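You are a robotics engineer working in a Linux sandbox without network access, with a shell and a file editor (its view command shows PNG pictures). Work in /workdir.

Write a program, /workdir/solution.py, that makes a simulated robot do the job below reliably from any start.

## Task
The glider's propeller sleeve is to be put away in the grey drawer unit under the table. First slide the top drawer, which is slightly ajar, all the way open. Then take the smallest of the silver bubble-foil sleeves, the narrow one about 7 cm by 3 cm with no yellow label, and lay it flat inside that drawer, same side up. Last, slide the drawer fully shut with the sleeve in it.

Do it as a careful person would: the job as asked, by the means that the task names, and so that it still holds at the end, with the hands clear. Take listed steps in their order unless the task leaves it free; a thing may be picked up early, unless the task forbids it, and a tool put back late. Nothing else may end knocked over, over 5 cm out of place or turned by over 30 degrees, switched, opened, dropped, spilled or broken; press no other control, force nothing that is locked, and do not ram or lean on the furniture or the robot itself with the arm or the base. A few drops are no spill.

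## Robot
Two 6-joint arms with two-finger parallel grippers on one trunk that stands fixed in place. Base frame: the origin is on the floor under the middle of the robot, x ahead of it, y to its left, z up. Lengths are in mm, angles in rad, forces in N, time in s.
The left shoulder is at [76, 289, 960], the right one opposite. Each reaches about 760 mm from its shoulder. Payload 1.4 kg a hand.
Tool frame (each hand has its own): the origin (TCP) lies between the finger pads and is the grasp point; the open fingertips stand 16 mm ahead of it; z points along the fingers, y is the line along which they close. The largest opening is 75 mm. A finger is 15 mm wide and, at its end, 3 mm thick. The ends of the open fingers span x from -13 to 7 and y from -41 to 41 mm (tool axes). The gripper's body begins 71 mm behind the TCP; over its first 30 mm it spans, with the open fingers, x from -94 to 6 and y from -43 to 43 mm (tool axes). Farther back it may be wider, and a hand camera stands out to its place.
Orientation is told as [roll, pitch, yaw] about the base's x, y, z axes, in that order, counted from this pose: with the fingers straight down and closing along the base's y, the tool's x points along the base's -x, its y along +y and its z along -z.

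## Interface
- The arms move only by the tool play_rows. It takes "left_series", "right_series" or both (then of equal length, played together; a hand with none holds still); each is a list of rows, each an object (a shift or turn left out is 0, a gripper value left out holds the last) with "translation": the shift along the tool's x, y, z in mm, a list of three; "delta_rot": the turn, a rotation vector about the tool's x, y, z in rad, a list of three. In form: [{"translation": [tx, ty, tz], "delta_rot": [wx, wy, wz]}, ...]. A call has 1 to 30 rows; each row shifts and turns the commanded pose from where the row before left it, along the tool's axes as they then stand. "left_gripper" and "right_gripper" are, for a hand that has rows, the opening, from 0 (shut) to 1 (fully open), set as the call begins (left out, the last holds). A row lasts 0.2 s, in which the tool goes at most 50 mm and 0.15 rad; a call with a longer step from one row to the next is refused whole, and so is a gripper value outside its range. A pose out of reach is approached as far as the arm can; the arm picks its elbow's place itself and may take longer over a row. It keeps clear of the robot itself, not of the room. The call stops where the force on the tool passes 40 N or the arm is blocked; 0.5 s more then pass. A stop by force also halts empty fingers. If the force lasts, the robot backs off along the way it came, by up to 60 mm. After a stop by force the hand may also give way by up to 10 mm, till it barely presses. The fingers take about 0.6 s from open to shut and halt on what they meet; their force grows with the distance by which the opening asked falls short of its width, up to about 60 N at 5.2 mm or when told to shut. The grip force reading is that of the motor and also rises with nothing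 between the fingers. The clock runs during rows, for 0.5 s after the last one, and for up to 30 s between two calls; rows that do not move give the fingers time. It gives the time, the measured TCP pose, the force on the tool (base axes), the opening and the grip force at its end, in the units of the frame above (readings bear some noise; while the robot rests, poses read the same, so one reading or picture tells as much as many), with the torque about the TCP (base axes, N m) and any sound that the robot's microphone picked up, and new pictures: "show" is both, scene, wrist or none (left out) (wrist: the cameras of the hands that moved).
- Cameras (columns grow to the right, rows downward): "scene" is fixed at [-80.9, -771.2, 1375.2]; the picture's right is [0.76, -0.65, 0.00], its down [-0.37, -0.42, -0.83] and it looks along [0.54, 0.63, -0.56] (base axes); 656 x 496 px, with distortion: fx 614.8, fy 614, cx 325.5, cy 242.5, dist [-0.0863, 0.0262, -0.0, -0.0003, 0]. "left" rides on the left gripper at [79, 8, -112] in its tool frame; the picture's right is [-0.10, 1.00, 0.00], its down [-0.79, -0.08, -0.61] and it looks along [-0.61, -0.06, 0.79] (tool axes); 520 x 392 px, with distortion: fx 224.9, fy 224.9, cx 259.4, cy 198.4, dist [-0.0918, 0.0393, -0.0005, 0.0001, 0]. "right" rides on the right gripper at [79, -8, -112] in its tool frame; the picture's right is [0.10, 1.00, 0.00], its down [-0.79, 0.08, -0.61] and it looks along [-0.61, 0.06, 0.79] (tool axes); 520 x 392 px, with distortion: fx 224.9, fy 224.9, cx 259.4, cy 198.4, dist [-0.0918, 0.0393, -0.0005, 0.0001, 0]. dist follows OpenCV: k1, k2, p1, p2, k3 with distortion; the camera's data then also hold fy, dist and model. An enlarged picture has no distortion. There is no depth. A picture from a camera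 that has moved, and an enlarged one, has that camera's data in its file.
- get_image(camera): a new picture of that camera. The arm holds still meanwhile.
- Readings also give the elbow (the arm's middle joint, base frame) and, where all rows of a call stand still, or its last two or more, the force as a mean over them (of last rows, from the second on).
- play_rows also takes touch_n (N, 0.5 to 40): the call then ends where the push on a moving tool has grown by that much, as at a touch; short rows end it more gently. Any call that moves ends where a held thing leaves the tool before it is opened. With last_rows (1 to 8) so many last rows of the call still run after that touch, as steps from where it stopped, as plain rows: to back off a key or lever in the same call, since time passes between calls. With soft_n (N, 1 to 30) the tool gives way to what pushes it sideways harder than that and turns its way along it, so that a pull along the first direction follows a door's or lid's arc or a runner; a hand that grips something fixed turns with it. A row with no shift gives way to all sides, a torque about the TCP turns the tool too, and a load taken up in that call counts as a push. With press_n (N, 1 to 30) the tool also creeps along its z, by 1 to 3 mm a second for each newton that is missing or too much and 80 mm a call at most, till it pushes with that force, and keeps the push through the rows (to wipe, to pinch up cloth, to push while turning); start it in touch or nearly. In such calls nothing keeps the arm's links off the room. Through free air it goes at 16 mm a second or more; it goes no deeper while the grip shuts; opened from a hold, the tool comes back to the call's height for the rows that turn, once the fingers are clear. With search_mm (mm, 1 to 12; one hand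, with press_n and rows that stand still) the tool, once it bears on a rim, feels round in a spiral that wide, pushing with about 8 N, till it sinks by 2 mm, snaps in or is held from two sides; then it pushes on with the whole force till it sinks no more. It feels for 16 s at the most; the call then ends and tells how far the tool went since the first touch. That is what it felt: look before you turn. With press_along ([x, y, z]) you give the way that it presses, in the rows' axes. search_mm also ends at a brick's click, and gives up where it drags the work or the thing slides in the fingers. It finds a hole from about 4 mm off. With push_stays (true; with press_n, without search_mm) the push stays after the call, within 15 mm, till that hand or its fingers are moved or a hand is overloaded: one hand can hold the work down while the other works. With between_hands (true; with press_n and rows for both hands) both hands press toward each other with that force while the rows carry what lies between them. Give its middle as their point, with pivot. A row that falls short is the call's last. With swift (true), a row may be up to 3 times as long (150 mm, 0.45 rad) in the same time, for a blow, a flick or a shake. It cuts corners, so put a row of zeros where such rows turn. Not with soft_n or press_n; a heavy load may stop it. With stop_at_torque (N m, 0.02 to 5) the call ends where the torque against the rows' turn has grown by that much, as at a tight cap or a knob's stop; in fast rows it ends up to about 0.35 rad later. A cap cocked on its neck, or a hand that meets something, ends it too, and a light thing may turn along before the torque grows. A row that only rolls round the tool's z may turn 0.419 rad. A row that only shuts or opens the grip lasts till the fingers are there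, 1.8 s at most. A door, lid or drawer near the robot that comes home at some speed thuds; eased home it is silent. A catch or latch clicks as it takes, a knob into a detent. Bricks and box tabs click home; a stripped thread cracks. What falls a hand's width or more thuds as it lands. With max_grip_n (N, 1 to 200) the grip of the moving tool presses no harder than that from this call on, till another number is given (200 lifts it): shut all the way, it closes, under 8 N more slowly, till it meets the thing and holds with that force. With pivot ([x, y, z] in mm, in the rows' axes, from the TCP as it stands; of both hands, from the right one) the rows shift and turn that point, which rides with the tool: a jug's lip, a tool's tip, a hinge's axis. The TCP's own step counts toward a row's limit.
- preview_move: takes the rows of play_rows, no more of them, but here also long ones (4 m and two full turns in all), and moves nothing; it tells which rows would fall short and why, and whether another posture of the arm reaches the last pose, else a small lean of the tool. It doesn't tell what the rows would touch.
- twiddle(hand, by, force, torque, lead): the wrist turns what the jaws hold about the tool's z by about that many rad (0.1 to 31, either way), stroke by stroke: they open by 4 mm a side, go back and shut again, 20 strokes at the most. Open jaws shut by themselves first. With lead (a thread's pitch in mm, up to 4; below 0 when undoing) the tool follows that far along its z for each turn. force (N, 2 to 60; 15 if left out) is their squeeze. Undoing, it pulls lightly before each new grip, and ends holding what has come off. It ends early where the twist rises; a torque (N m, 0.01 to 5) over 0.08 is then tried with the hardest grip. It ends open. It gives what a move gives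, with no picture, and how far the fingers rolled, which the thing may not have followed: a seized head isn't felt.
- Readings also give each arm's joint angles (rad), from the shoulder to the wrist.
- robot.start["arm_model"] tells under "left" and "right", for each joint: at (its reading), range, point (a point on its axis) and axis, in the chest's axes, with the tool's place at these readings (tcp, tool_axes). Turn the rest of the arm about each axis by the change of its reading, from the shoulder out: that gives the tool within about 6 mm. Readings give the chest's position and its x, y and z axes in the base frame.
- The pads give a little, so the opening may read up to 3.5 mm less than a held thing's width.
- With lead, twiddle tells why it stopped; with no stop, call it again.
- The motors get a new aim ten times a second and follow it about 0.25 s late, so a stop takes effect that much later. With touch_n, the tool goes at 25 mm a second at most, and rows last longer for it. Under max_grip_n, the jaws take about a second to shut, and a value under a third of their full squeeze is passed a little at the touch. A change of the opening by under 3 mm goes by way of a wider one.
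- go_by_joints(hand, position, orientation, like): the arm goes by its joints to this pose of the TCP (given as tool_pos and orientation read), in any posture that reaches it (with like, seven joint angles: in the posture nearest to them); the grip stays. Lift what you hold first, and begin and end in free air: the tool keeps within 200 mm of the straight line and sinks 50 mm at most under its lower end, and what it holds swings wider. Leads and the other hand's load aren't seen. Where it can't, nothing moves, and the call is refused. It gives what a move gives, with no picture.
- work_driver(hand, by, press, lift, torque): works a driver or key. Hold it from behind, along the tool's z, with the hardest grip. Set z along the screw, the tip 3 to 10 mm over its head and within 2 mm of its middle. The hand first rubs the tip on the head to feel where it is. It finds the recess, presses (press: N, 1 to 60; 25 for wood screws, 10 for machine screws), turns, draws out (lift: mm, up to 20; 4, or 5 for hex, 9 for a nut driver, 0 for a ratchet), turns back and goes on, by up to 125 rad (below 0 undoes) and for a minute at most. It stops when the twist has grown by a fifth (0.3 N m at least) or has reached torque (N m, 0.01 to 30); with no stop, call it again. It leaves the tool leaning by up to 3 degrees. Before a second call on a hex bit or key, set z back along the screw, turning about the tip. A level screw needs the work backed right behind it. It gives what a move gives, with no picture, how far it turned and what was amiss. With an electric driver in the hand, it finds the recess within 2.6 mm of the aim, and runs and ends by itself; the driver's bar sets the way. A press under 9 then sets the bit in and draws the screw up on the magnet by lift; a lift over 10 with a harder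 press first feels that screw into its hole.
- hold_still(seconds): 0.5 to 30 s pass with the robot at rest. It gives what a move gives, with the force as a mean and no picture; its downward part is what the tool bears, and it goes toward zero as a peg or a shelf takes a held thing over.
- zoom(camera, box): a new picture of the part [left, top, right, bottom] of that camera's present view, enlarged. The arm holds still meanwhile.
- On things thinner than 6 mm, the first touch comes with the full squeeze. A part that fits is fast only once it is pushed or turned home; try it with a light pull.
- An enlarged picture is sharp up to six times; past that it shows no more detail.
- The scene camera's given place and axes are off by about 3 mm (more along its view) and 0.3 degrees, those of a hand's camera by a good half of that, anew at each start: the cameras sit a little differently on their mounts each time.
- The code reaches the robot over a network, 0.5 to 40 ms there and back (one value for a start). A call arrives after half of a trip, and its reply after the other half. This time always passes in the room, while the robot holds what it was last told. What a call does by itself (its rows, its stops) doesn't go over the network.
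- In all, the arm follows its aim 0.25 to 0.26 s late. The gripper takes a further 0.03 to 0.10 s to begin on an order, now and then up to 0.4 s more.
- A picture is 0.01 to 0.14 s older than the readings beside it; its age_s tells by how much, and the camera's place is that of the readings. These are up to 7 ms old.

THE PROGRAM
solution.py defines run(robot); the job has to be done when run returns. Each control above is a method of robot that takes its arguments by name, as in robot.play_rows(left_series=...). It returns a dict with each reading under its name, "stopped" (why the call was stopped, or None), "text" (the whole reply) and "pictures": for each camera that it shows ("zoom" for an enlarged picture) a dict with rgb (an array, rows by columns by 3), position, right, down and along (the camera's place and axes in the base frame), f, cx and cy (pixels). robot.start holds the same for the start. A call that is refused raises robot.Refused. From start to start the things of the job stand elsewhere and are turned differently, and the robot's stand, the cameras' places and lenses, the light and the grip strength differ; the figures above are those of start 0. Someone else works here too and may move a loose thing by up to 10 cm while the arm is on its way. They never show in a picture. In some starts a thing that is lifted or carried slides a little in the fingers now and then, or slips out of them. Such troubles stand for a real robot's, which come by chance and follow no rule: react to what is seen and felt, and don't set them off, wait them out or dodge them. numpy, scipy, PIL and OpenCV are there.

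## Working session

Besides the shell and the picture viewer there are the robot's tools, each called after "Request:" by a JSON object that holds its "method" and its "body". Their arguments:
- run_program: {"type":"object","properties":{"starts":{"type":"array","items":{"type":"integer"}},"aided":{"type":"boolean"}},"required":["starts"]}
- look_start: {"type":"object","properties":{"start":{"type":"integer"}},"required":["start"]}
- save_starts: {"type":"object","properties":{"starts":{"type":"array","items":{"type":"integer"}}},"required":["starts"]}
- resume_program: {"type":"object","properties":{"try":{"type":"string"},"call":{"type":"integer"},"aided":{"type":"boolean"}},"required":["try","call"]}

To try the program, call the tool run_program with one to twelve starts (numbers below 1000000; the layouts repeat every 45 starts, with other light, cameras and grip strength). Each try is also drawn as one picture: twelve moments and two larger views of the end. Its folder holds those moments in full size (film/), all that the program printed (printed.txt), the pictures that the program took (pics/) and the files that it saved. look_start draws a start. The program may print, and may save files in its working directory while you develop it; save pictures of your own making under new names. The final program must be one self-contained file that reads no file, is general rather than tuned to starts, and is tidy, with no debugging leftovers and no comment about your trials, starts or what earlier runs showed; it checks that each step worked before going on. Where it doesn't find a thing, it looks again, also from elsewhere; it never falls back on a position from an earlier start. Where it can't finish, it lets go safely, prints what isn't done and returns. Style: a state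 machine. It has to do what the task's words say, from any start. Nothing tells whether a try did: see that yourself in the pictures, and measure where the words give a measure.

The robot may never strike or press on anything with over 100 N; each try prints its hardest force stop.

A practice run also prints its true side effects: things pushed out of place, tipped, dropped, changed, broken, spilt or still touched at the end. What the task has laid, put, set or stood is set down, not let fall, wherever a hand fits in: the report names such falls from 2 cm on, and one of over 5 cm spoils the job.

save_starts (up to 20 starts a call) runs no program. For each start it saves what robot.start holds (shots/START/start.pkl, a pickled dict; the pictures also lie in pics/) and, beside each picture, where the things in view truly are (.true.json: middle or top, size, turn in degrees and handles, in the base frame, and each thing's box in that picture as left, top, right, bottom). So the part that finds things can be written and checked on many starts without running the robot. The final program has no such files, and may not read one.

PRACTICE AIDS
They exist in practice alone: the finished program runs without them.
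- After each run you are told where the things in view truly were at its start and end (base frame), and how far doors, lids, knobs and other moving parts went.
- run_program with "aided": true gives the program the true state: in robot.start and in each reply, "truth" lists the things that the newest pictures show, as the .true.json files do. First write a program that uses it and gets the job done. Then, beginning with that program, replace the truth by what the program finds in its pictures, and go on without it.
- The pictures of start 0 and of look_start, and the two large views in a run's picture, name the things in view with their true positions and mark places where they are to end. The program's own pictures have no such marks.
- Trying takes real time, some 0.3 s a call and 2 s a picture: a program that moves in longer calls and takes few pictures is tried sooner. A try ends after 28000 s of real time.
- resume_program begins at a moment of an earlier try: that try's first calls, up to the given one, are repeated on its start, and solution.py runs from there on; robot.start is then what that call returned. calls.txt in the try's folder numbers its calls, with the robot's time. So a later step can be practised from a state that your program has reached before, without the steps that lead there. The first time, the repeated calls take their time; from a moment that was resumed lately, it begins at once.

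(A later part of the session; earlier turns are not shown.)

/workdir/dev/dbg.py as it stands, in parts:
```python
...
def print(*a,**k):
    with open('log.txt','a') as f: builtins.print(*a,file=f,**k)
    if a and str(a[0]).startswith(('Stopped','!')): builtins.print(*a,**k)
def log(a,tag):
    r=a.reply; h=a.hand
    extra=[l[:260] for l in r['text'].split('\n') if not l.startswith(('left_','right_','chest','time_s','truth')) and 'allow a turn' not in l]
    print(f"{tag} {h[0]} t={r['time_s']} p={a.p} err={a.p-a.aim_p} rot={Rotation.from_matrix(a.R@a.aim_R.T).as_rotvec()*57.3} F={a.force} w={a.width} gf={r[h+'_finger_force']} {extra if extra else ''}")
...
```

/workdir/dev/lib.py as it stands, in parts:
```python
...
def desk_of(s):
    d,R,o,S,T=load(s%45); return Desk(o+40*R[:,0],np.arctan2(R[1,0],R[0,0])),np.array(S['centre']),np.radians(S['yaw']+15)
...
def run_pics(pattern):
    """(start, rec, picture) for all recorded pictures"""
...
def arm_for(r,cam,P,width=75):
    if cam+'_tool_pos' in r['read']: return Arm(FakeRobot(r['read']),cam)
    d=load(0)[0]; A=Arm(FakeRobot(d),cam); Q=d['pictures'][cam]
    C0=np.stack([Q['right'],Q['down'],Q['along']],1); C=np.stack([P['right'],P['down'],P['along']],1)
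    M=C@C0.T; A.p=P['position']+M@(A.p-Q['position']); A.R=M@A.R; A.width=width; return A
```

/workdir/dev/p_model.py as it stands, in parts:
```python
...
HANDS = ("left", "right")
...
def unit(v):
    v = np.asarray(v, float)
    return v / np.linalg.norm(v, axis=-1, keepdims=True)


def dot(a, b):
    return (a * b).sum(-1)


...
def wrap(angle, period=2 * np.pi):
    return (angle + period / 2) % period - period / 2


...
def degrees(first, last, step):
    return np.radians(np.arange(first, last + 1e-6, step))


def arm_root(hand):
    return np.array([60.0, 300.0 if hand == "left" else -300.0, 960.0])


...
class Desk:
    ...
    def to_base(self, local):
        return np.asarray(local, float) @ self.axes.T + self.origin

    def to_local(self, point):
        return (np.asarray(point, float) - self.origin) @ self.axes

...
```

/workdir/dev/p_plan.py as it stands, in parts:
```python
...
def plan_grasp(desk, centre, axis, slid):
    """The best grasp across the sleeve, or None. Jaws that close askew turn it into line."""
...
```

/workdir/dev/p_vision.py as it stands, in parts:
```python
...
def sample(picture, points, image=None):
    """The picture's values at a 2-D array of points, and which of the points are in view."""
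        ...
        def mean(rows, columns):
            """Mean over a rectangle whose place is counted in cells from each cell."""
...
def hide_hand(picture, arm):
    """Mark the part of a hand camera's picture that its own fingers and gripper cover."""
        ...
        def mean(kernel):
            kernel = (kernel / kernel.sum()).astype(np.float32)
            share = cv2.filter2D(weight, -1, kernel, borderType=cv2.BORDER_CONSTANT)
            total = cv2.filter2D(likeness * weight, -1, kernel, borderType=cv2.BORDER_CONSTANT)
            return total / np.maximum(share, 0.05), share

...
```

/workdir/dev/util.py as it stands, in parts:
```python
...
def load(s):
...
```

```bash
cd /workdir/dev; cat p_main.py aid.py dbg.py lib.py mont.py
```

```text
# ------------------------------------------------------------------------------- state machine

class Job:
    """Each state is a method that does one step, checks it and returns the next state."""

    def __init__(self, robot):
        self.robot = robot
        self.arms = {hand: Arm(robot, hand) for hand in HANDS}
        self.arm = None
        self.rng = np.random.default_rng(0)
        self.desk = self.sleeve = self.grasp = None
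        self.slid = 0.0
        self.todo = ["open the drawer", "lay the sleeve in the drawer", "shut the drawer"]

    def run(self):
        state, visits = self.survey, Counter()
        try:
            while state:
                visits[state.__name__] += 1
                if visits[state.__name__] > 12:
                    raise Trouble(f"'{state.__name__}' did not succeed")
                state = state()
        except (Trouble, self.robot.Refused) as trouble:
            print(f"Stopped: {trouble}. Not done: {'; '.join(self.todo)}.")

    # moving

    def go(self, p, R, opening=None):
        self.go_joints(inverse(self.arm.hand, p, R)[0], opening)

    def go_joints(self, q, opening=None):
        arm = self.arm
        for _ in range(3):
            arm.restate_aim()
            width = max(arm.opening, opening or 0)
            route = find_route(arm.joints(), q, lambda q: self.desk.clearance(arm.hand, q, width, self.slid), self.rng)
            if arm.travel(route, opening):
                return
        raise Trouble("the arm is held up on its way")

    def park(self):
        if self.arm:
            self.go_joints(PARKED)
        self.arm = None

    def use(self, hand):
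        if self.arm and self.arm.hand != hand:
            self.park()
        self.arm = self.arms[hand]
        return self.arm

    def move_drawer(self, goal, kinds):
        """One stroke toward goal; True once the drawer has met its stop there."""
        stroke = plan_stroke(self.desk, self.slid, goal, kinds, self.arm and self.arm.hand)
        arm = self.use(stroke.hand)
        way = self.desk.inward * (1 if goal == 0 else -1)
        self.go(stroke.p + stroke.back, stroke.R, stroke.opening)
        hold = stroke.p + self.see_hold(stroke)
        arm.follow([(hold + stroke.back, stroke.R), (hold, stroke.R)], 12)
        if stroke.kind != "panel":
            arm.grip(0, max_grip_n=25)
            if not 7 < arm.width < 19:
                arm.grip(stroke.opening)
                arm.shift(stroke.back, 15)
                return False
            arm.shift(dot(arm.p - arm.aim_p, stroke.R[:, 1]) * stroke.R[:, 1])
        start, before = arm.p, self.slid
        length = abs(stroke.end - self.slid)
        arm.shift(max(length - 25 * stroke.last, 0) * way, 14)
        met = stroke.last and arm.creep(way, 70, 4.0 if goal else 2.5)
        self.slid = before + dot(start - arm.p, self.desk.inward)
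        if stroke.kind != "panel":
            arm.shift(-dot(arm.aim_p - arm.p, way) * 0.7 * way)
            arm.grip(stroke.opening)
        arm.shift(stroke.back, 15)
        return met and abs(self.slid - goal) < 30

    # states

    def survey(self):
        for arm in self.arms.values():
            arm.travel([arm.joints(), PARKED])
        self.see_desk()
        return self.open_drawer

    def open_drawer(self):
        if not self.move_drawer(TRAVEL, ("handle", "wall")):
            return self.open_drawer
        self.slid = TRAVEL
        self.todo.pop(0)
        return self.inspect_drawer

    def inspect_drawer(self):
        self.see_floor()
        return self.find_sleeve

    def find_sleeve(self):
        self.park()
        self.see_sleeve()
        return self.pick_up

    def pick_up(self):
        grasp = plan_grasp(self.desk, *self.sleeve, self.slid)
        if grasp is None:
            return self.shut_drawer
        arm = self.use(grasp.hand)
        self.see_sleeve_closely(grasp)
        self.go(grasp.p + LIFT * UP, grasp.R, FULL_OPENING)
        arm.grip(FULL_OPENING, show="wrist")
        arm.follow([(grasp.p, grasp.R)], 8)
        arm.creep(-UP, 40, 5)
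        arm.grip(FULL_OPENING, show="wrist")
        arm.grip(0, max_grip_n=10, show="wrist")
        arm.follow([(grasp.p + LIFT * UP, grasp.R)], 10, show="wrist")
        if not 12 < arm.width < 36:
            arm.grip(FULL_OPENING)
            return self.find_sleeve
        self.grasp = grasp
        return self.lay_down

    def lay_down(self):
        arm = self.arm
        path = plan_carry(self.desk, self.grasp, self.spots)
        arm.follow(path[:-1], 22, show="wrist")
        arm.follow(path[-1:], 8)
        arm.creep(-UP, 45, 5)
        arm.grip(50, rows=2, show="wrist")
        arm.follow([(path[-1][0] + 70 * UP, path[-1][1])], 10, show="wrist")
        self.todo.pop(0)
        return self.shut_drawer

    def shut_drawer(self):
        if not self.move_drawer(0.0, ("panel", "wall")):
            return self.shut_drawer
        self.slid = 0.0
        self.todo.pop(0)
        return self.finish

    def finish(self):
        self.park()


def run(robot):
    Job(robot).run()

import json, pickle
def _wrap_state(name):
    f=getattr(Job,name)
    def g(self,*a):
        print('==',name); self.robot.tag=name; r=f(self,*a); return r
    g.__name__=name; setattr(Job,name,g)
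_play=Arm.play
VERB=[True]
def play(self,rows,opening=None,**o):
    r=_play(self,rows,opening,**o)
    if VERB[0] or not r: log(self,f'  {len(rows)}r{" show" if "show" in o else ""}')
    return r
Arm.play=play
def drawer_now(robot):
    t=truth(robot.get_image(camera='scene'),'top table drawer unit drawer'); return t and t['now']
def see_desk(self):
    self.desk=true_desk(self.robot); self.slid=40.0
    P=self.robot.get_image(camera='scene')['pictures']['scene']
    self.true=true_desk(self.robot)
def see_hold(self,stroke):
    print('STROKE',stroke.kind,stroke.hand,self.slid,'->',stroke.end,stroke.last)
    self.robot.tag='hold_'+stroke.kind
    if stroke.kind!='panel': self.robot.get_image(camera=stroke.hand)
    self.robot.tag='stroke'
    return np.zeros(3)
def see_floor(self):
    x,y=grid(np.arange(120,400,30.),[130,160])
    self.spots=np.stack([x,y,0*x+FLOOR_Z],-1)
    arm=self.arm
    x,y,z,h,pt=grid([-330,-280,-230,-180],[-80,0,80],[800,850],degrees(-60,60,30),degrees(90,125,11))
    p=self.desk.to_base(np.stack([x,y,z],-1)); R=attitude(self.desk.yaw+h,pt)
    room=room_for(self.desk,arm.hand,p,R,75,445,True)
    cam=p+R@np.array([79,0,-112.]); al=R@np.array([-.61,0,.79])
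    ray=self.desk.to_base([-190,0,578])-cam
    sc=np.where(room>20,dot(unit(ray),al)*3-unit(ray)[:,2],-9); k=sc.argmax()
    self.go(p[k],R[k],75); self.robot.get_image(camera=arm.hand)
def see_sleeve(self):
    r=self.robot.get_image(camera='scene'); P=r['pictures']['scene']
    t=truth(r,'padded propeller sleeve'); self.sleeve=(np.array(t['centre']),np.radians(t['yaw']+11)); print('SLEEVE',t['centre'],t['yaw']+11,'drawer',(truth(r,'top table drawer unit drawer') or {}).get('now'))
    uv=project(P,self.desk.to_base(plane([-40,260],[-60,430],800).reshape(-1,3)))
    lo=np.clip(uv.min(0),0,[655,495]); hi=np.clip(uv.max(0),0,[655,495])
    self.robot.zoom(camera='scene',box=[int(v) for v in (*lo,*hi)])
def see_sleeve_closely(self,g):
    print('GRASP',g.hand,np.degrees([g.heading,g.pitch,g.skew]),g.off)
    c=self.sleeve[0]
    pt,dist,roll,lean=grid(degrees(35,110,5),[70,90,110,130,160,200],[0.],degrees(0,30,10))
    R=attitude(g.heading,pt,roll); v=R@np.stack([-np.sin(lean),0*lean,np.cos(lean)],-1)[...,None]
    p=c-dist[:,None]*v[...,0]
    room=room_for(self.desk,g.hand,p,R,75,445,True)
    cam=p+R@np.array([79,0,-112.]); ray=c-cam
    sc=np.where(room>20,-unit(ray)[:,2]*300-dist*0.6-40*np.abs(pt-g.pitch),-1e3); k=sc.argmax()
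    print('LOOK',np.degrees([pt[k],lean[k],np.arcsin(-unit(ray)[k,2])]),dist[k],sc[k])
    self.go(p[k],R[k],75); self.robot.tag='look'; r=self.robot.get_image(camera=g.hand); self.robot.tag='pick'
    t=truth(r,'padded propeller sleeve'); print('SLEEVE',t and (t['centre'],t['yaw']+11))
for f in (see_desk,see_hold,see_floor,see_sleeve,see_sleeve_closely): setattr(Job,f.__name__,f)
for n in 'survey open_drawer inspect_drawer find_sleeve pick_up lay_down shut_drawer finish'.split(): _wrap_state(n)

np.set_printoptions(precision=1,suppress=True,linewidth=200)
import builtins
def print(*a,**k):
    with open('log.txt','a') as f: builtins.print(*a,file=f,**k)
    if a and str(a[0]).startswith(('Stopped','!')): builtins.print(*a,**k)
def log(a,tag):
    r=a.reply; h=a.hand
    extra=[l[:260] for l in r['text'].split('\n') if not l.startswith(('left_','right_','chest','time_s','truth')) and 'allow a turn' not in l]
    print(f"{tag} {h[0]} t={r['time_s']} p={a.p} err={a.p-a.aim_p} rot={Rotation.from_matrix(a.R@a.aim_R.T).as_rotvec()*57.3} F={a.force} w={a.width} gf={r[h+'_finger_force']} {extra if extra else ''}")
def truth(r,name):
    for t in r.get('truth',[]):
        if t['name']==name: return t
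def true_sleeve(robot):
    t=truth(robot.get_image(camera='scene'),'padded propeller sleeve')
    print('   SLEEVE',t['centre'],t['yaw'],'tilt',t['tilt'],t['foot_top_z'])
    return np.array(t['centre']),np.radians(t['yaw'])
def true_desk(robot):
    t=truth(robot.start,'top table drawer unit drawer'); a=-np.array(t['axis']); yaw=np.radians(round(np.degrees(np.arctan2(a[1],a[0]))))
    return Desk(np.array(t['handles'][0])+t['now']*level(yaw),yaw)

class Spy:
    """records truth and pictures"""
    def __init__(s,robot):
        s._r=robot; s.start=robot.start; s.Refused=robot.Refused; s.n=0; s.tag=''; s.rec=[]; s.last={}
    def __getattr__(s,name):
        f=getattr(s._r,name)
        def g(**k):
            r=f(**k); s.n+=1; s.last.update({k:v for k,v in r.items() if k.startswith(('left_','right_'))})
            if r.get('pictures'):
                tr={t['name']:t for t in r.get('truth',[]) if t['name'] in ('padded propeller sleeve','top table drawer unit drawer')}
                s.rec.append(dict(n=s.n,tag=s.tag,cams=list(r['pictures']),truth=tr,read=dict(s.last)))
                import pickle; pickle.dump(s.rec,open('rec.pkl','wb'))
                t=tr.get('padded propeller sleeve')
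                print(f'  pic {s.n} {s.tag} {list(r["pictures"])}',(t['centre'],t['yaw']+11,t['tilt']) if t else '')
            return r
        return g
def run(robot):
    Job(Spy(robot)).run()
import os
_here=os.path.dirname(os.path.abspath(__file__))
for _f in ('p_model','p_motion','p_vision','p_plan'):
    if os.path.exists(f'{_here}/{_f}.py'): exec(compile(open(f'{_here}/{_f}.py').read(),f'{_here}/{_f}.py','exec'))
from util import load,pic,Image,json,pickle
def desk_of(s):
    d,R,o,S,T=load(s%45); return Desk(o+40*R[:,0],np.arctan2(R[1,0],R[0,0])),np.array(S['centre']),np.radians(S['yaw']+15)
class FakeRobot:
    def __init__(s,d): s.start=d
def arms_of(d): return [Arm(FakeRobot(d),h) for h in HANDS]
import glob
def run_pics(pattern):
    """(start, rec, picture) for all recorded pictures"""
    for f in sorted(glob.glob(f'/workdir/runs/{pattern}/rec.pkl')):
        dn=os.path.dirname(f); s=int(dn.split('start')[-1]); rec=pickle.load(open(f,'rb'))
        files=[x for x in sorted(glob.glob(dn+'/pics/*.png')) if not os.path.basename(x).startswith('000')]
        items=[(r,c) for r in rec for c in r['cams']]
        if len(files)!=len(items): continue
        for (r,c),fn in zip(items,files):
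            P=pic(fn)
            for k in ('position','right','down','along'): P[k]=np.array(P[k],float)
            yield s,r,c,P,fn
def arm_for(r,cam,P,width=75):
    if cam+'_tool_pos' in r['read']: return Arm(FakeRobot(r['read']),cam)
    d=load(0)[0]; A=Arm(FakeRobot(d),cam); Q=d['pictures'][cam]
    C0=np.stack([Q['right'],Q['down'],Q['along']],1); C=np.stack([P['right'],P['down'],P['along']],1)
    M=C@C0.T; A.p=P['position']+M@(A.p-Q['position']); A.R=M@A.R; A.width=width; return A
import sys,glob
from PIL import Image, ImageDraw
run=sys.argv[1]; cols=int(sys.argv[2]); names=sys.argv[3:]
fs=[f for n in names for f in sorted(glob.glob(f'/workdir/runs/{run}*/pics/{n}*.png') if '/' not in n else glob.glob(f'/workdir/runs/{run}*/{n}*.png'))]
w,h=(400,302)
import os
if os.environ.get('BIG'): w,h=520,392
W=Image.new('RGB',(w*cols,h*((len(fs)+cols-1)//cols)))
for i,f in enumerate(fs):
    im=Image.open(f).convert('RGB').resize((w,h),Image.LANCZOS).point(lambda v:255*(v/255)**0.8); ImageDraw.Draw(im).text((3,3),f.split('/')[3][:14]+' '+f.split('/')[-1],fill=(0,255,255))
    W.paste(im,((i%cols)*w,(i//cols)*h))
W.save('/tmp/a.png')
```

```bash
cd /workdir/dev; ls ../runs; cat util.py | head -70; python3 - <<'E'
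from lib import *
fs=[]
for s,r,c,P,fn in run_pics('01*'):
    if r['tag'].startswith('hold'): print(s,r['tag'],c,fn); fs.append(fn)
from PIL import ImageDraw
W=Image.new('RGB',(400*4,302*((len(fs)+3)//4)))
for i,f in enumerate(fs):
    im=Image.open(f).convert('RGB').resize((400,302)).point(lambda v:255*(v/255)**0.7); ImageDraw.Draw(im).text((3,3),f[14:],fill=(0,255,255)); W.paste(im,((i%4)*400,(i//4)*302))
W.save('/tmp/a.png')
E
```

```text
002_start1
005_start0
006_start0
007_start0
009_start0
010_start21
011_start9
012_start0
013_start17
013_start2
013_start3
013_start32
013_start6
013_start7
014_start6
015_start17
016_start6
017_start17
018_start7
import pickle, json, numpy as np, cv2
from PIL import Image
np.set_printoptions(precision=1, suppress=True, linewidth=160)
def load(s):
    d=pickle.load(open(f'/workdir/shots/{s}/start.pkl','rb'))
    T={}
    for c in ['left','right','scene']:
        for th in json.load(open(f'/workdir/shots/{s}/pics/000_{c}.true.json'))['things']: T[th['name']]=th
    D=T['top table drawer unit drawer']; S=T['padded propeller sleeve']
    a=-np.array(D['axis']); yaw=np.radians(round(np.degrees(np.arctan2(a[1],a[0]))))
    R=np.array([[np.cos(yaw),-np.sin(yaw),0],[np.sin(yaw),np.cos(yaw),0],[0,0,1]])
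    o=np.array(D['handles'][0]); o[2]=0
    return d,R,o,S,T
def proj(c,P):
    P=np.asarray(P,float)-np.asarray(c['position'])
    x=P@np.asarray(c['right']); y=P@np.asarray(c['down']); z=P@np.asarray(c['along'])
    x=x/z;y=y/z
    k=c.get('dist')
    if k is not None:
        r2=x*x+y*y; g=1+k[0]*r2+k[1]*r2*r2+k[4]*r2**3
        x,y=x*g+2*k[2]*x*y+k[3]*(r2+2*x*x), y*g+k[2]*(r2+2*y*y)+2*k[3]*x*y
    return np.stack([c['f']*x+c['cx'],c.get('fy',c['f'])*y+c['cy']],-1)
def ray(c,uv):
    K=np.array([[c['f'],0,c['cx']],[0,c.get('fy',c['f']),c['cy']],[0,0,1.]])
    k=c.get('dist'); k=np.zeros(5) if k is None else np.asarray(k,float)
    n=cv2.undistortPoints(np.asarray(uv,float).reshape(-1,1,2),K,k).reshape(-1,2)
    return n[:,:1]*np.asarray(c['right'])+n[:,1:]*np.asarray(c['down'])+np.asarray(c['along'])
def hit(c,uv,z):
    r=ray(c,uv); p=np.asarray(c['position'])
    return p+r*((z-p[2])/r[:,2:])
def rectify(c,O,U,V,w,h,img=None):
    j,i=np.meshgrid(np.arange(w),np.arange(h))
    P=O+j[...,None]*U+i[...,None]*V
    uv=proj(c,P).astype(np.float32)
    return cv2.remap(c['rgb'] if img is None else img,uv[...,0],uv[...,1],cv2.INTER_CUBIC)
def grid(im,x0,dx,y0,dy,step=50):
    im=im.copy(); h,w=im.shape[:2]
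    for v in range(-3000,3000,step):
        j=int(round((v-x0)/dx))
        if 0<=j<w: cv2.line(im,(j,0),(j,8),(0,255,255)); cv2.putText(im,str(v),(j-12,20),0,0.35,(0,255,255)); im[::6,j]=(0,255,255)
        i=int(round((v-y0)/dy))
        if 0<=i<h: cv2.line(im,(0,i),(8,i),(0,255,255)); cv2.putText(im,str(v),(10,i+4),0,0.35,(0,255,255)); im[i,::6]=(0,255,255)
    return im
def pic(f):
    c=json.load(open(f[:-3]+'json')); c['rgb']=np.array(Image.open(f).convert('RGB')); return c
def wire(im,c,lo,hi,R=np.eye(3),o=np.zeros(3),col=(255,0,0),sc=1):
    import itertools
    C=np.array(list(itertools.product(*zip(lo,hi))),float)
    for i in range(8):
        for j in range(i):
            if bin(i^j).count('1')==1:
                P=np.linspace(C[i],C[j],12)@R.T+o
                uv=(proj(c,P)+0.5)*sc-0.5
                cv2.polylines(im,[np.round(uv*16).astype(np.int32)],False,col,1,cv2.LINE_AA,4)
17 hold_handle left /workdir/runs/013_start17/pics/007_left.png
2 hold_handle right /workdir/runs/013_start2/pics/007_right.png
2 hold_wall right /workdir/runs/013_start2/pics/019_right.png
2 hold_wall right /workdir/runs/013_start2/pics/049_right.png
3 hold_handle left /workdir/runs/013_start3/pics/007_left.png
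32 hold_handle right /workdir/runs/013_start32/pics/007_right.png
32 hold_handle right /workdir/runs/013_start32/pics/018_right.png
32 hold_wall right /workdir/runs/013_start32/pics/029_right.png
32 hold_wall right /workdir/runs/013_start32/pics/041_right.png
32 hold_wall right /workdir/runs/013_start32/pics/109_right.png
6 hold_handle right /workdir/runs/013_start6/pics/007_right.png
6 hold_wall left /workdir/runs/013_start6/pics/021_left.png
7 hold_handle right /workdir/runs/013_start7/pics/007_right.png
```

View /tmp/a.png

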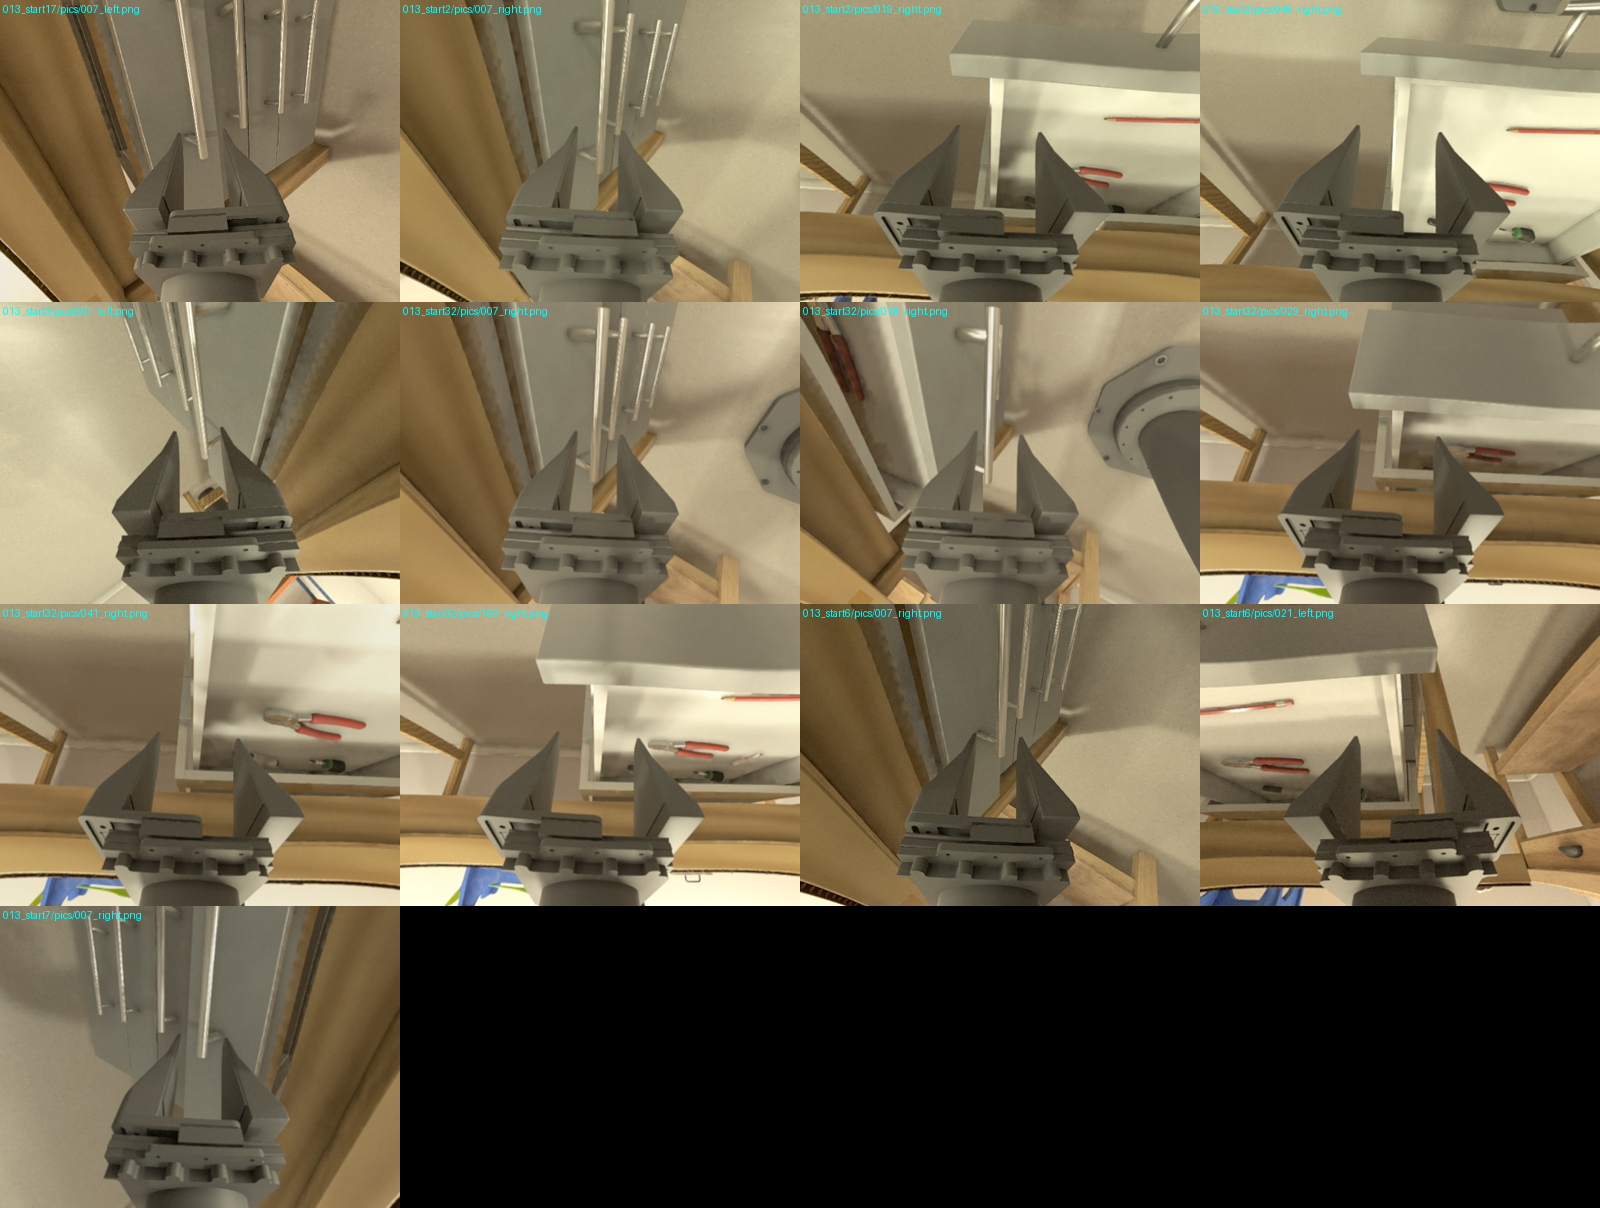

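```bash
cd /workdir/dev; python3 - <<'E'
from lib import *
rows=[]
for s in range(45):
    desk,c,ax=desk_of(s); l=desk.to_local(c)
    d=[np.linalg.norm((c-arm_root(h))[:2]) for h in HANDS]
    g=plan_grasp(desk,c,ax,445)
    print(s,'o',desk.origin[:2].round(),round(np.degrees(desk.yaw)),'loc',l[:2].round(),'d',np.round(d),'ax',round(np.degrees(wrap(ax-desk.yaw,np.pi))), g and (g.hand[0],round(np.degrees(g.pitch)),round(np.degrees(g.skew))))
d,R,o,S,T=load(0); desk=desk_of(0)[0]
for n,t in T.items():
    if 'centre' in t:
        l=desk.to_local(t['centre'])
        if l[2]>790 and l[0]<450: print(n,l.round(),t.get('size'))
E
```

```text
0 o [ 642. -140.] 0 loc [ 19. 373.] d [605. 803.] ax 8 ('l', 54, 0)
1 o [ 496. -199.] -45 loc [125. 195.] d [801. 680.] ax -2 ('r', 42, 48)
2 o [ 692. -190.] 0 loc [ 77. 362.] d [720. 852.] ax 70 ('l', 18, -48)
3 o [659. 249.] 45 loc [ 96. 243.] d [530. 931.] ax 84 ('l', 110, 0)
4 o [ 496. -199.] -45 loc [ -0. 351.] d [729. 768.] ax 15 ('l', 22, 0)
5 o [592. -90.] 0 loc [ 92. 319.] d [628. 818.] ax -49 ('l', 46, 12)
6 o [ 496. -270.] -45 loc [  9. 368.] d [771. 758.] ax 33 ('l', 14, -6)
7 o [553.  72.] 45 loc [133. 223.] d [430. 757.] ax 30 ('l', 82, 0)
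8 o [ 642. -140.] 0 loc [ 62. 241.] d [674. 759.] ax -79 ('l', 38, 42)
9 o [592. -90.] 0 loc [ 15. 280.] d [558. 734.] ax -19 ('l', 66, 0)
10 o [588. 249.] 45 loc [101. 243.] d [469. 900.] ax 77 ('l', 82, 0)
11 o [ 496. -199.] -45 loc [ 19. 180.] d [694. 615.] ax -77 ('r', 46, 0)
12 o [588. 249.] 45 loc [ 70. 262.] d [433. 877.] ax 1 ('l', 82, 0)
13 o [642.  60.] 0 loc [ 21. 277.] d [604. 877.] ax -25 ('l', 50, 0)
14 o [623. 213.] 45 loc [63. 98.] d [539. 826.] ax 80 ('l', 58, 0)
15 o [ 692. -190.] 0 loc [ 75. 361.] d [719. 850.] ax -35 ('l', 26, 12)
16 o [592. -90.] 0 loc [ 21. 234.] d [575. 709.] ax 55 ('l', 50, -18)
17 o [ 567. -128.] -45 loc [ 23. 209.] d [734. 736.] ax -74 ('r', 14, -48)
18 o [ 496. -199.] -45 loc [41. 68.] d [703. 527.] ax 47 ('r', 70, 0)
19 o [553. 213.] 45 loc [122. 367.] d [412. 917.] ax 65 ('l', 82, 0)
20 o [ 496. -199.] -45 loc [ 34. 341.] d [756. 770.] ax 72 ('l', 14, -30)
21 o [592. -90.] 0 loc [106. 278.] d [648. 803.] ax -83 ('l', 42, 42)
22 o [592. -90.] 0 loc [ 24. 343.] d [558. 784.] ax 19 ('l', 62, 0)
23 o [592. -90.] 0 loc [ -2. 318.] d [535. 748.] ax -45 ('l', 66, 0)
24 o [623. 213.] 45 loc [ 45. 355.] d [396. 867.] ax 55 ('l', 82, 0)
25 o [588. 178.] 45 loc [153. 303.] d [467. 905.] ax 51 ('l', 82, 0)
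26 o [ 592. -240.] 0 loc [102. 269.] d [689. 714.] ax 31 ('r', 34, -12)
27 o [659. 249.] 45 loc [ 35. 318.] d [446. 893.] ax 45 ('l', 82, 0)
28 o [ 642. -140.] 0 loc [ 56. 318.] d [650. 797.] ax 19 ('l', 38, 0)
29 o [553.  72.] 45 loc [111. 343.] d [342. 767.] ax 2 ('l', 82, 0)
30 o [553.  72.] 45 loc [ 65. 211.] d [391. 689.] ax 76 ('l', 82, 0)
31 o [642. -40.] 0 loc [ 50. 296.] d [634. 842.] ax -17 ('l', 46, 0)
32 o [ 542. -140.] 0 loc [119. 203.] d [646. 702.] ax -49 ('l', 46, 6)
33 o [592. -90.] 0 loc [102.  96.] d [699. 704.] ax 7 ('r', 34, 0)
34 o [588. 178.] 45 loc [ 44. 327.] d [357. 810.] ax -86 ('l', 82, 0)
35 o [ 496. -199.] -45 loc [ 43. 295.] d [747. 730.] ax 74 ('r', 26, -24)
36 o [592. -90.] 0 loc [125. 203.] d [683. 776.] ax 50 None
37 o [642. -40.] 0 loc [23. 57.] d [668. 683.] ax -25 ('l', 38, 0)
38 o [588. 249.] 45 loc [104. 366.] d [443. 945.] ax -89 ('l', 82, 0)
39 o [592. -90.] 0 loc [107. 234.] d [658. 778.] ax -28 ('l', 46, 0)
40 o [588. 249.] 45 loc [ 92. 344.] d [434. 926.] ax 35 ('l', 82, 0)
41 o [592. -90.] 0 loc [ 88. 256.] d [634. 776.] ax -82 ('l', 42, 30)
42 o [553.  72.] 45 loc [132. 326.] d [369. 782.] ax 35 ('l', 82, 0)
43 o [592. -90.] 0 loc [ 79. 245.] d [628. 762.] ax 22 ('l', 42, 0)
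44 o [553. 143.] 45 loc [176. 194.] d [492. 853.] ax 10 ('l', 78, 0)
padded propeller sleeve [ 19. 373. 804.] [73.0, 32.0, 9.0]
```

View /workdir/shots/1/pics/000_scene.png

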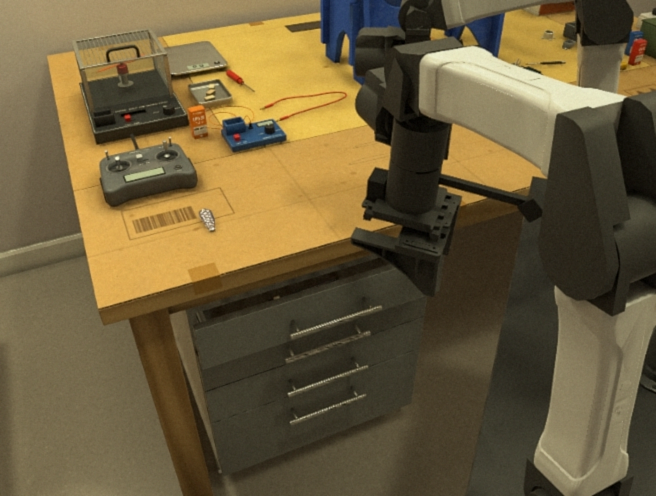

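```bash
cd /workdir/dev; cat > t_hold.py <<'E'
from lib import *
import sys
tiles=[]
for s,r,c,P,fn in run_pics(sys.argv[1] if len(sys.argv)>1 else '01*'):
    if not r['tag'].startswith('hold'): continue
    desk=desk_of(s)[0]; A=arm_for(r,c,P,36 if 'handle' in r['tag'] else 66)
    hold=A.p+70*A.R[:,2]; l=desk.to_local(hold)
    slid=r['truth'].get('top table drawer unit drawer',{}).get('now')
    P=hide_hand(P,A)
    S=np.arange(-70,71.)
    if 'handle' in r['tag']:
        mid=desk.to_base([-slid,l[1],601]); along=desk.axes[:,1]; ac=A.R[:,1]*np.sign(A.R[2,1]); ac=unit(ac-dot(ac,along)*along)
        T=np.arange(-110,111.)-l[1]
    else:
        sg=np.sign(l[1]); mid=desk.to_base([l[0],sg*237,635]); along=desk.inward; ac=-sg*desk.axes[:,1]; T=np.arange(-110,111.)
    pts=mid+T[:,None,None]*along+S[None,:,None]*ac
    rgb,seen=sample(P,pts); rgb[~seen]=0
    im=cv2.resize((255*(rgb/255)**0.7).astype(np.uint8),None,fx=1.6,fy=1.6); im[::8,112]=(0,255,255)
    prof=(np.log(rgb.sum(-1)+30)*seen)[70:150].sum(0)/np.maximum(seen[70:150].sum(0),1)
    pl=np.zeros((110,im.shape[1],3),np.uint8)
    cv2.polylines(pl,[np.stack([np.arange(141)*1.6,110-(prof-4.8)*55],-1).astype(np.int32)],False,(255,255,0))
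    cv2.putText(im,f'{s} {c[0]}',(2,12),0,0.45,(0,255,255))
    tiles.append(np.vstack([im,pl]))
while len(tiles)%7: tiles.append(tiles[0]*0)
Image.fromarray(np.vstack([np.hstack(tiles[i:i+7]) for i in range(0,len(tiles),7)])).save('/tmp/a.png')
E
python3 t_hold.py
```

```text
(no output)
```

View /tmp/a.png

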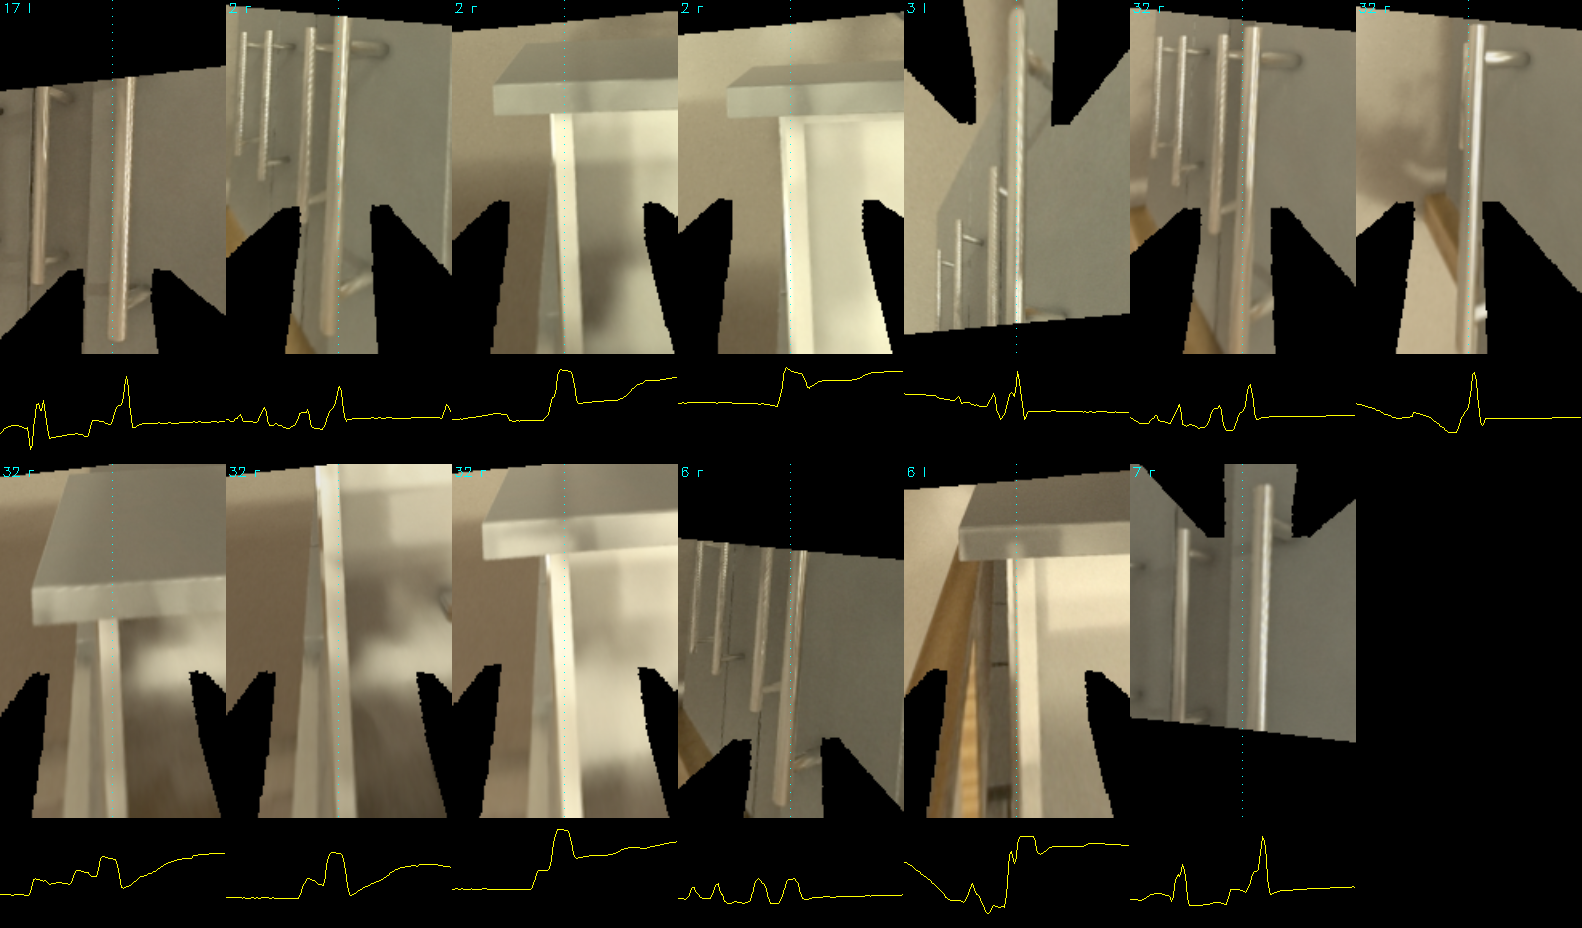

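```bash
cd /workdir/dev; cat >> p_vision.py <<'E'


def find_ridge(picture, middle, along, across, plain):
    """How far from middle, along across, a bright bar or wall top runs; None if none is seen.

    Beyond it, for plain mm, everything has to be darker.
    """
    t, s = np.arange(-50, 51, 2.0)[:, None, None], np.arange(-56, 57 + plain)[None, :, None]
    best = (0.1, None)
    for slope in np.linspace(-0.12, 0.12, 9):
        rgb, seen = sample(picture, middle + t * along + (s + slope * t) * across)
        count = seen.sum(0)
        light = np.where(count > 8, (np.log(rgb.sum(-1) + 30) * seen).sum(0) / np.maximum(count, 1), np.nan)
        flank = np.convolve(light, np.ones(5) / 5, "same")
        for k in range(16, 97):
            core = light[k - 5:k + 6].mean()
            steps = core - flank[k - 10], core - flank[k + 10:k + 10 + plain].max()
            score = 2 * min(steps) + 0.5 * max(steps)
            if score > best[0]:
                best = (score, k - 56.0)
    return best[1]
E
cat > t_hold.py <<'E'
from lib import *
import sys
tiles=[]
for s,r,c,P,fn in run_pics(sys.argv[1] if len(sys.argv)>1 else '01*'):
    if not r['tag'].startswith('hold'): continue
    desk=desk_of(s)[0]; A=arm_for(r,c,P,36 if 'handle' in r['tag'] else 66)
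    hold=A.p+70*A.R[:,2]; l=desk.to_local(hold)
    slid=r['truth'].get('top table drawer unit drawer',{}).get('now')
    if slid is None: slid=-l[0]
    P=hide_hand(P,A)
    S=np.arange(-70,71.)
    if 'handle' in r['tag']:
        mid=desk.to_base([-slid,l[1],601]); along=desk.axes[:,1]; ac=A.R[:,1]*np.sign(A.R[2,1]); ac=unit(ac-dot(ac,along)*along)
        T=np.arange(-110,111.)-l[1]; pl=25
    else:
        sg=np.sign(l[1]); mid=desk.to_base([l[0],sg*237,635]); along=desk.inward; ac=-sg*desk.axes[:,1]; T=np.arange(-110,111.); pl=2
    res=[(lambda v: v if v is None else v+d)(find_ridge(P,mid+d*ac,along,ac,pl)) for d in (-25,0,25)]
    print(s,r['tag'],res)
E
python3 t_hold.py; python3 - <<'E'
from lib import *
fs=[]
for s,r,c,P,fn in run_pics('01[23]*'):
    if r['tag']=='inspect_drawer': fs.append(fn)
last={}
for s,r,c,P,fn in run_pics('01[23]*'):
    if r['tag']=='lay_down': last[s]=fn
fs+=list(last.values())
from PIL import ImageDraw
W=Image.new('RGB',(400*4,302*((len(fs)+3)//4)))
for i,f in enumerate(fs):
    im=Image.open(f).convert('RGB').resize((400,302)); ImageDraw.Draw(im).text((3,3),f[14:],fill=(0,255,255)); W.paste(im,((i%4)*400,(i//4)*302))
W.save('/tmp/a.png')
E
```

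```text
17 hold_handle [5.0, 5.0, 5.0]
2 hold_handle [-2.0, -2.0, -2.0]
2 hold_wall [0.0, 0.0, 0.0]
2 hold_wall [2.0, 2.0, 2.0]
3 hold_handle [-1.0, -1.0, -1.0]
32 hold_handle [3.0, 3.0, 3.0]
32 hold_handle [2.0, 2.0, 2.0]
32 hold_wall [-3.0, -3.0, -3.0]
32 hold_wall [-1.0, -1.0, -1.0]
32 hold_wall [-1.0, -1.0, -1.0]
6 hold_handle [-2.0, -2.0, -2.0]
6 hold_wall [5.0, 5.0, 5.0]
7 hold_handle [12.0, 12.0, 12.0]
```

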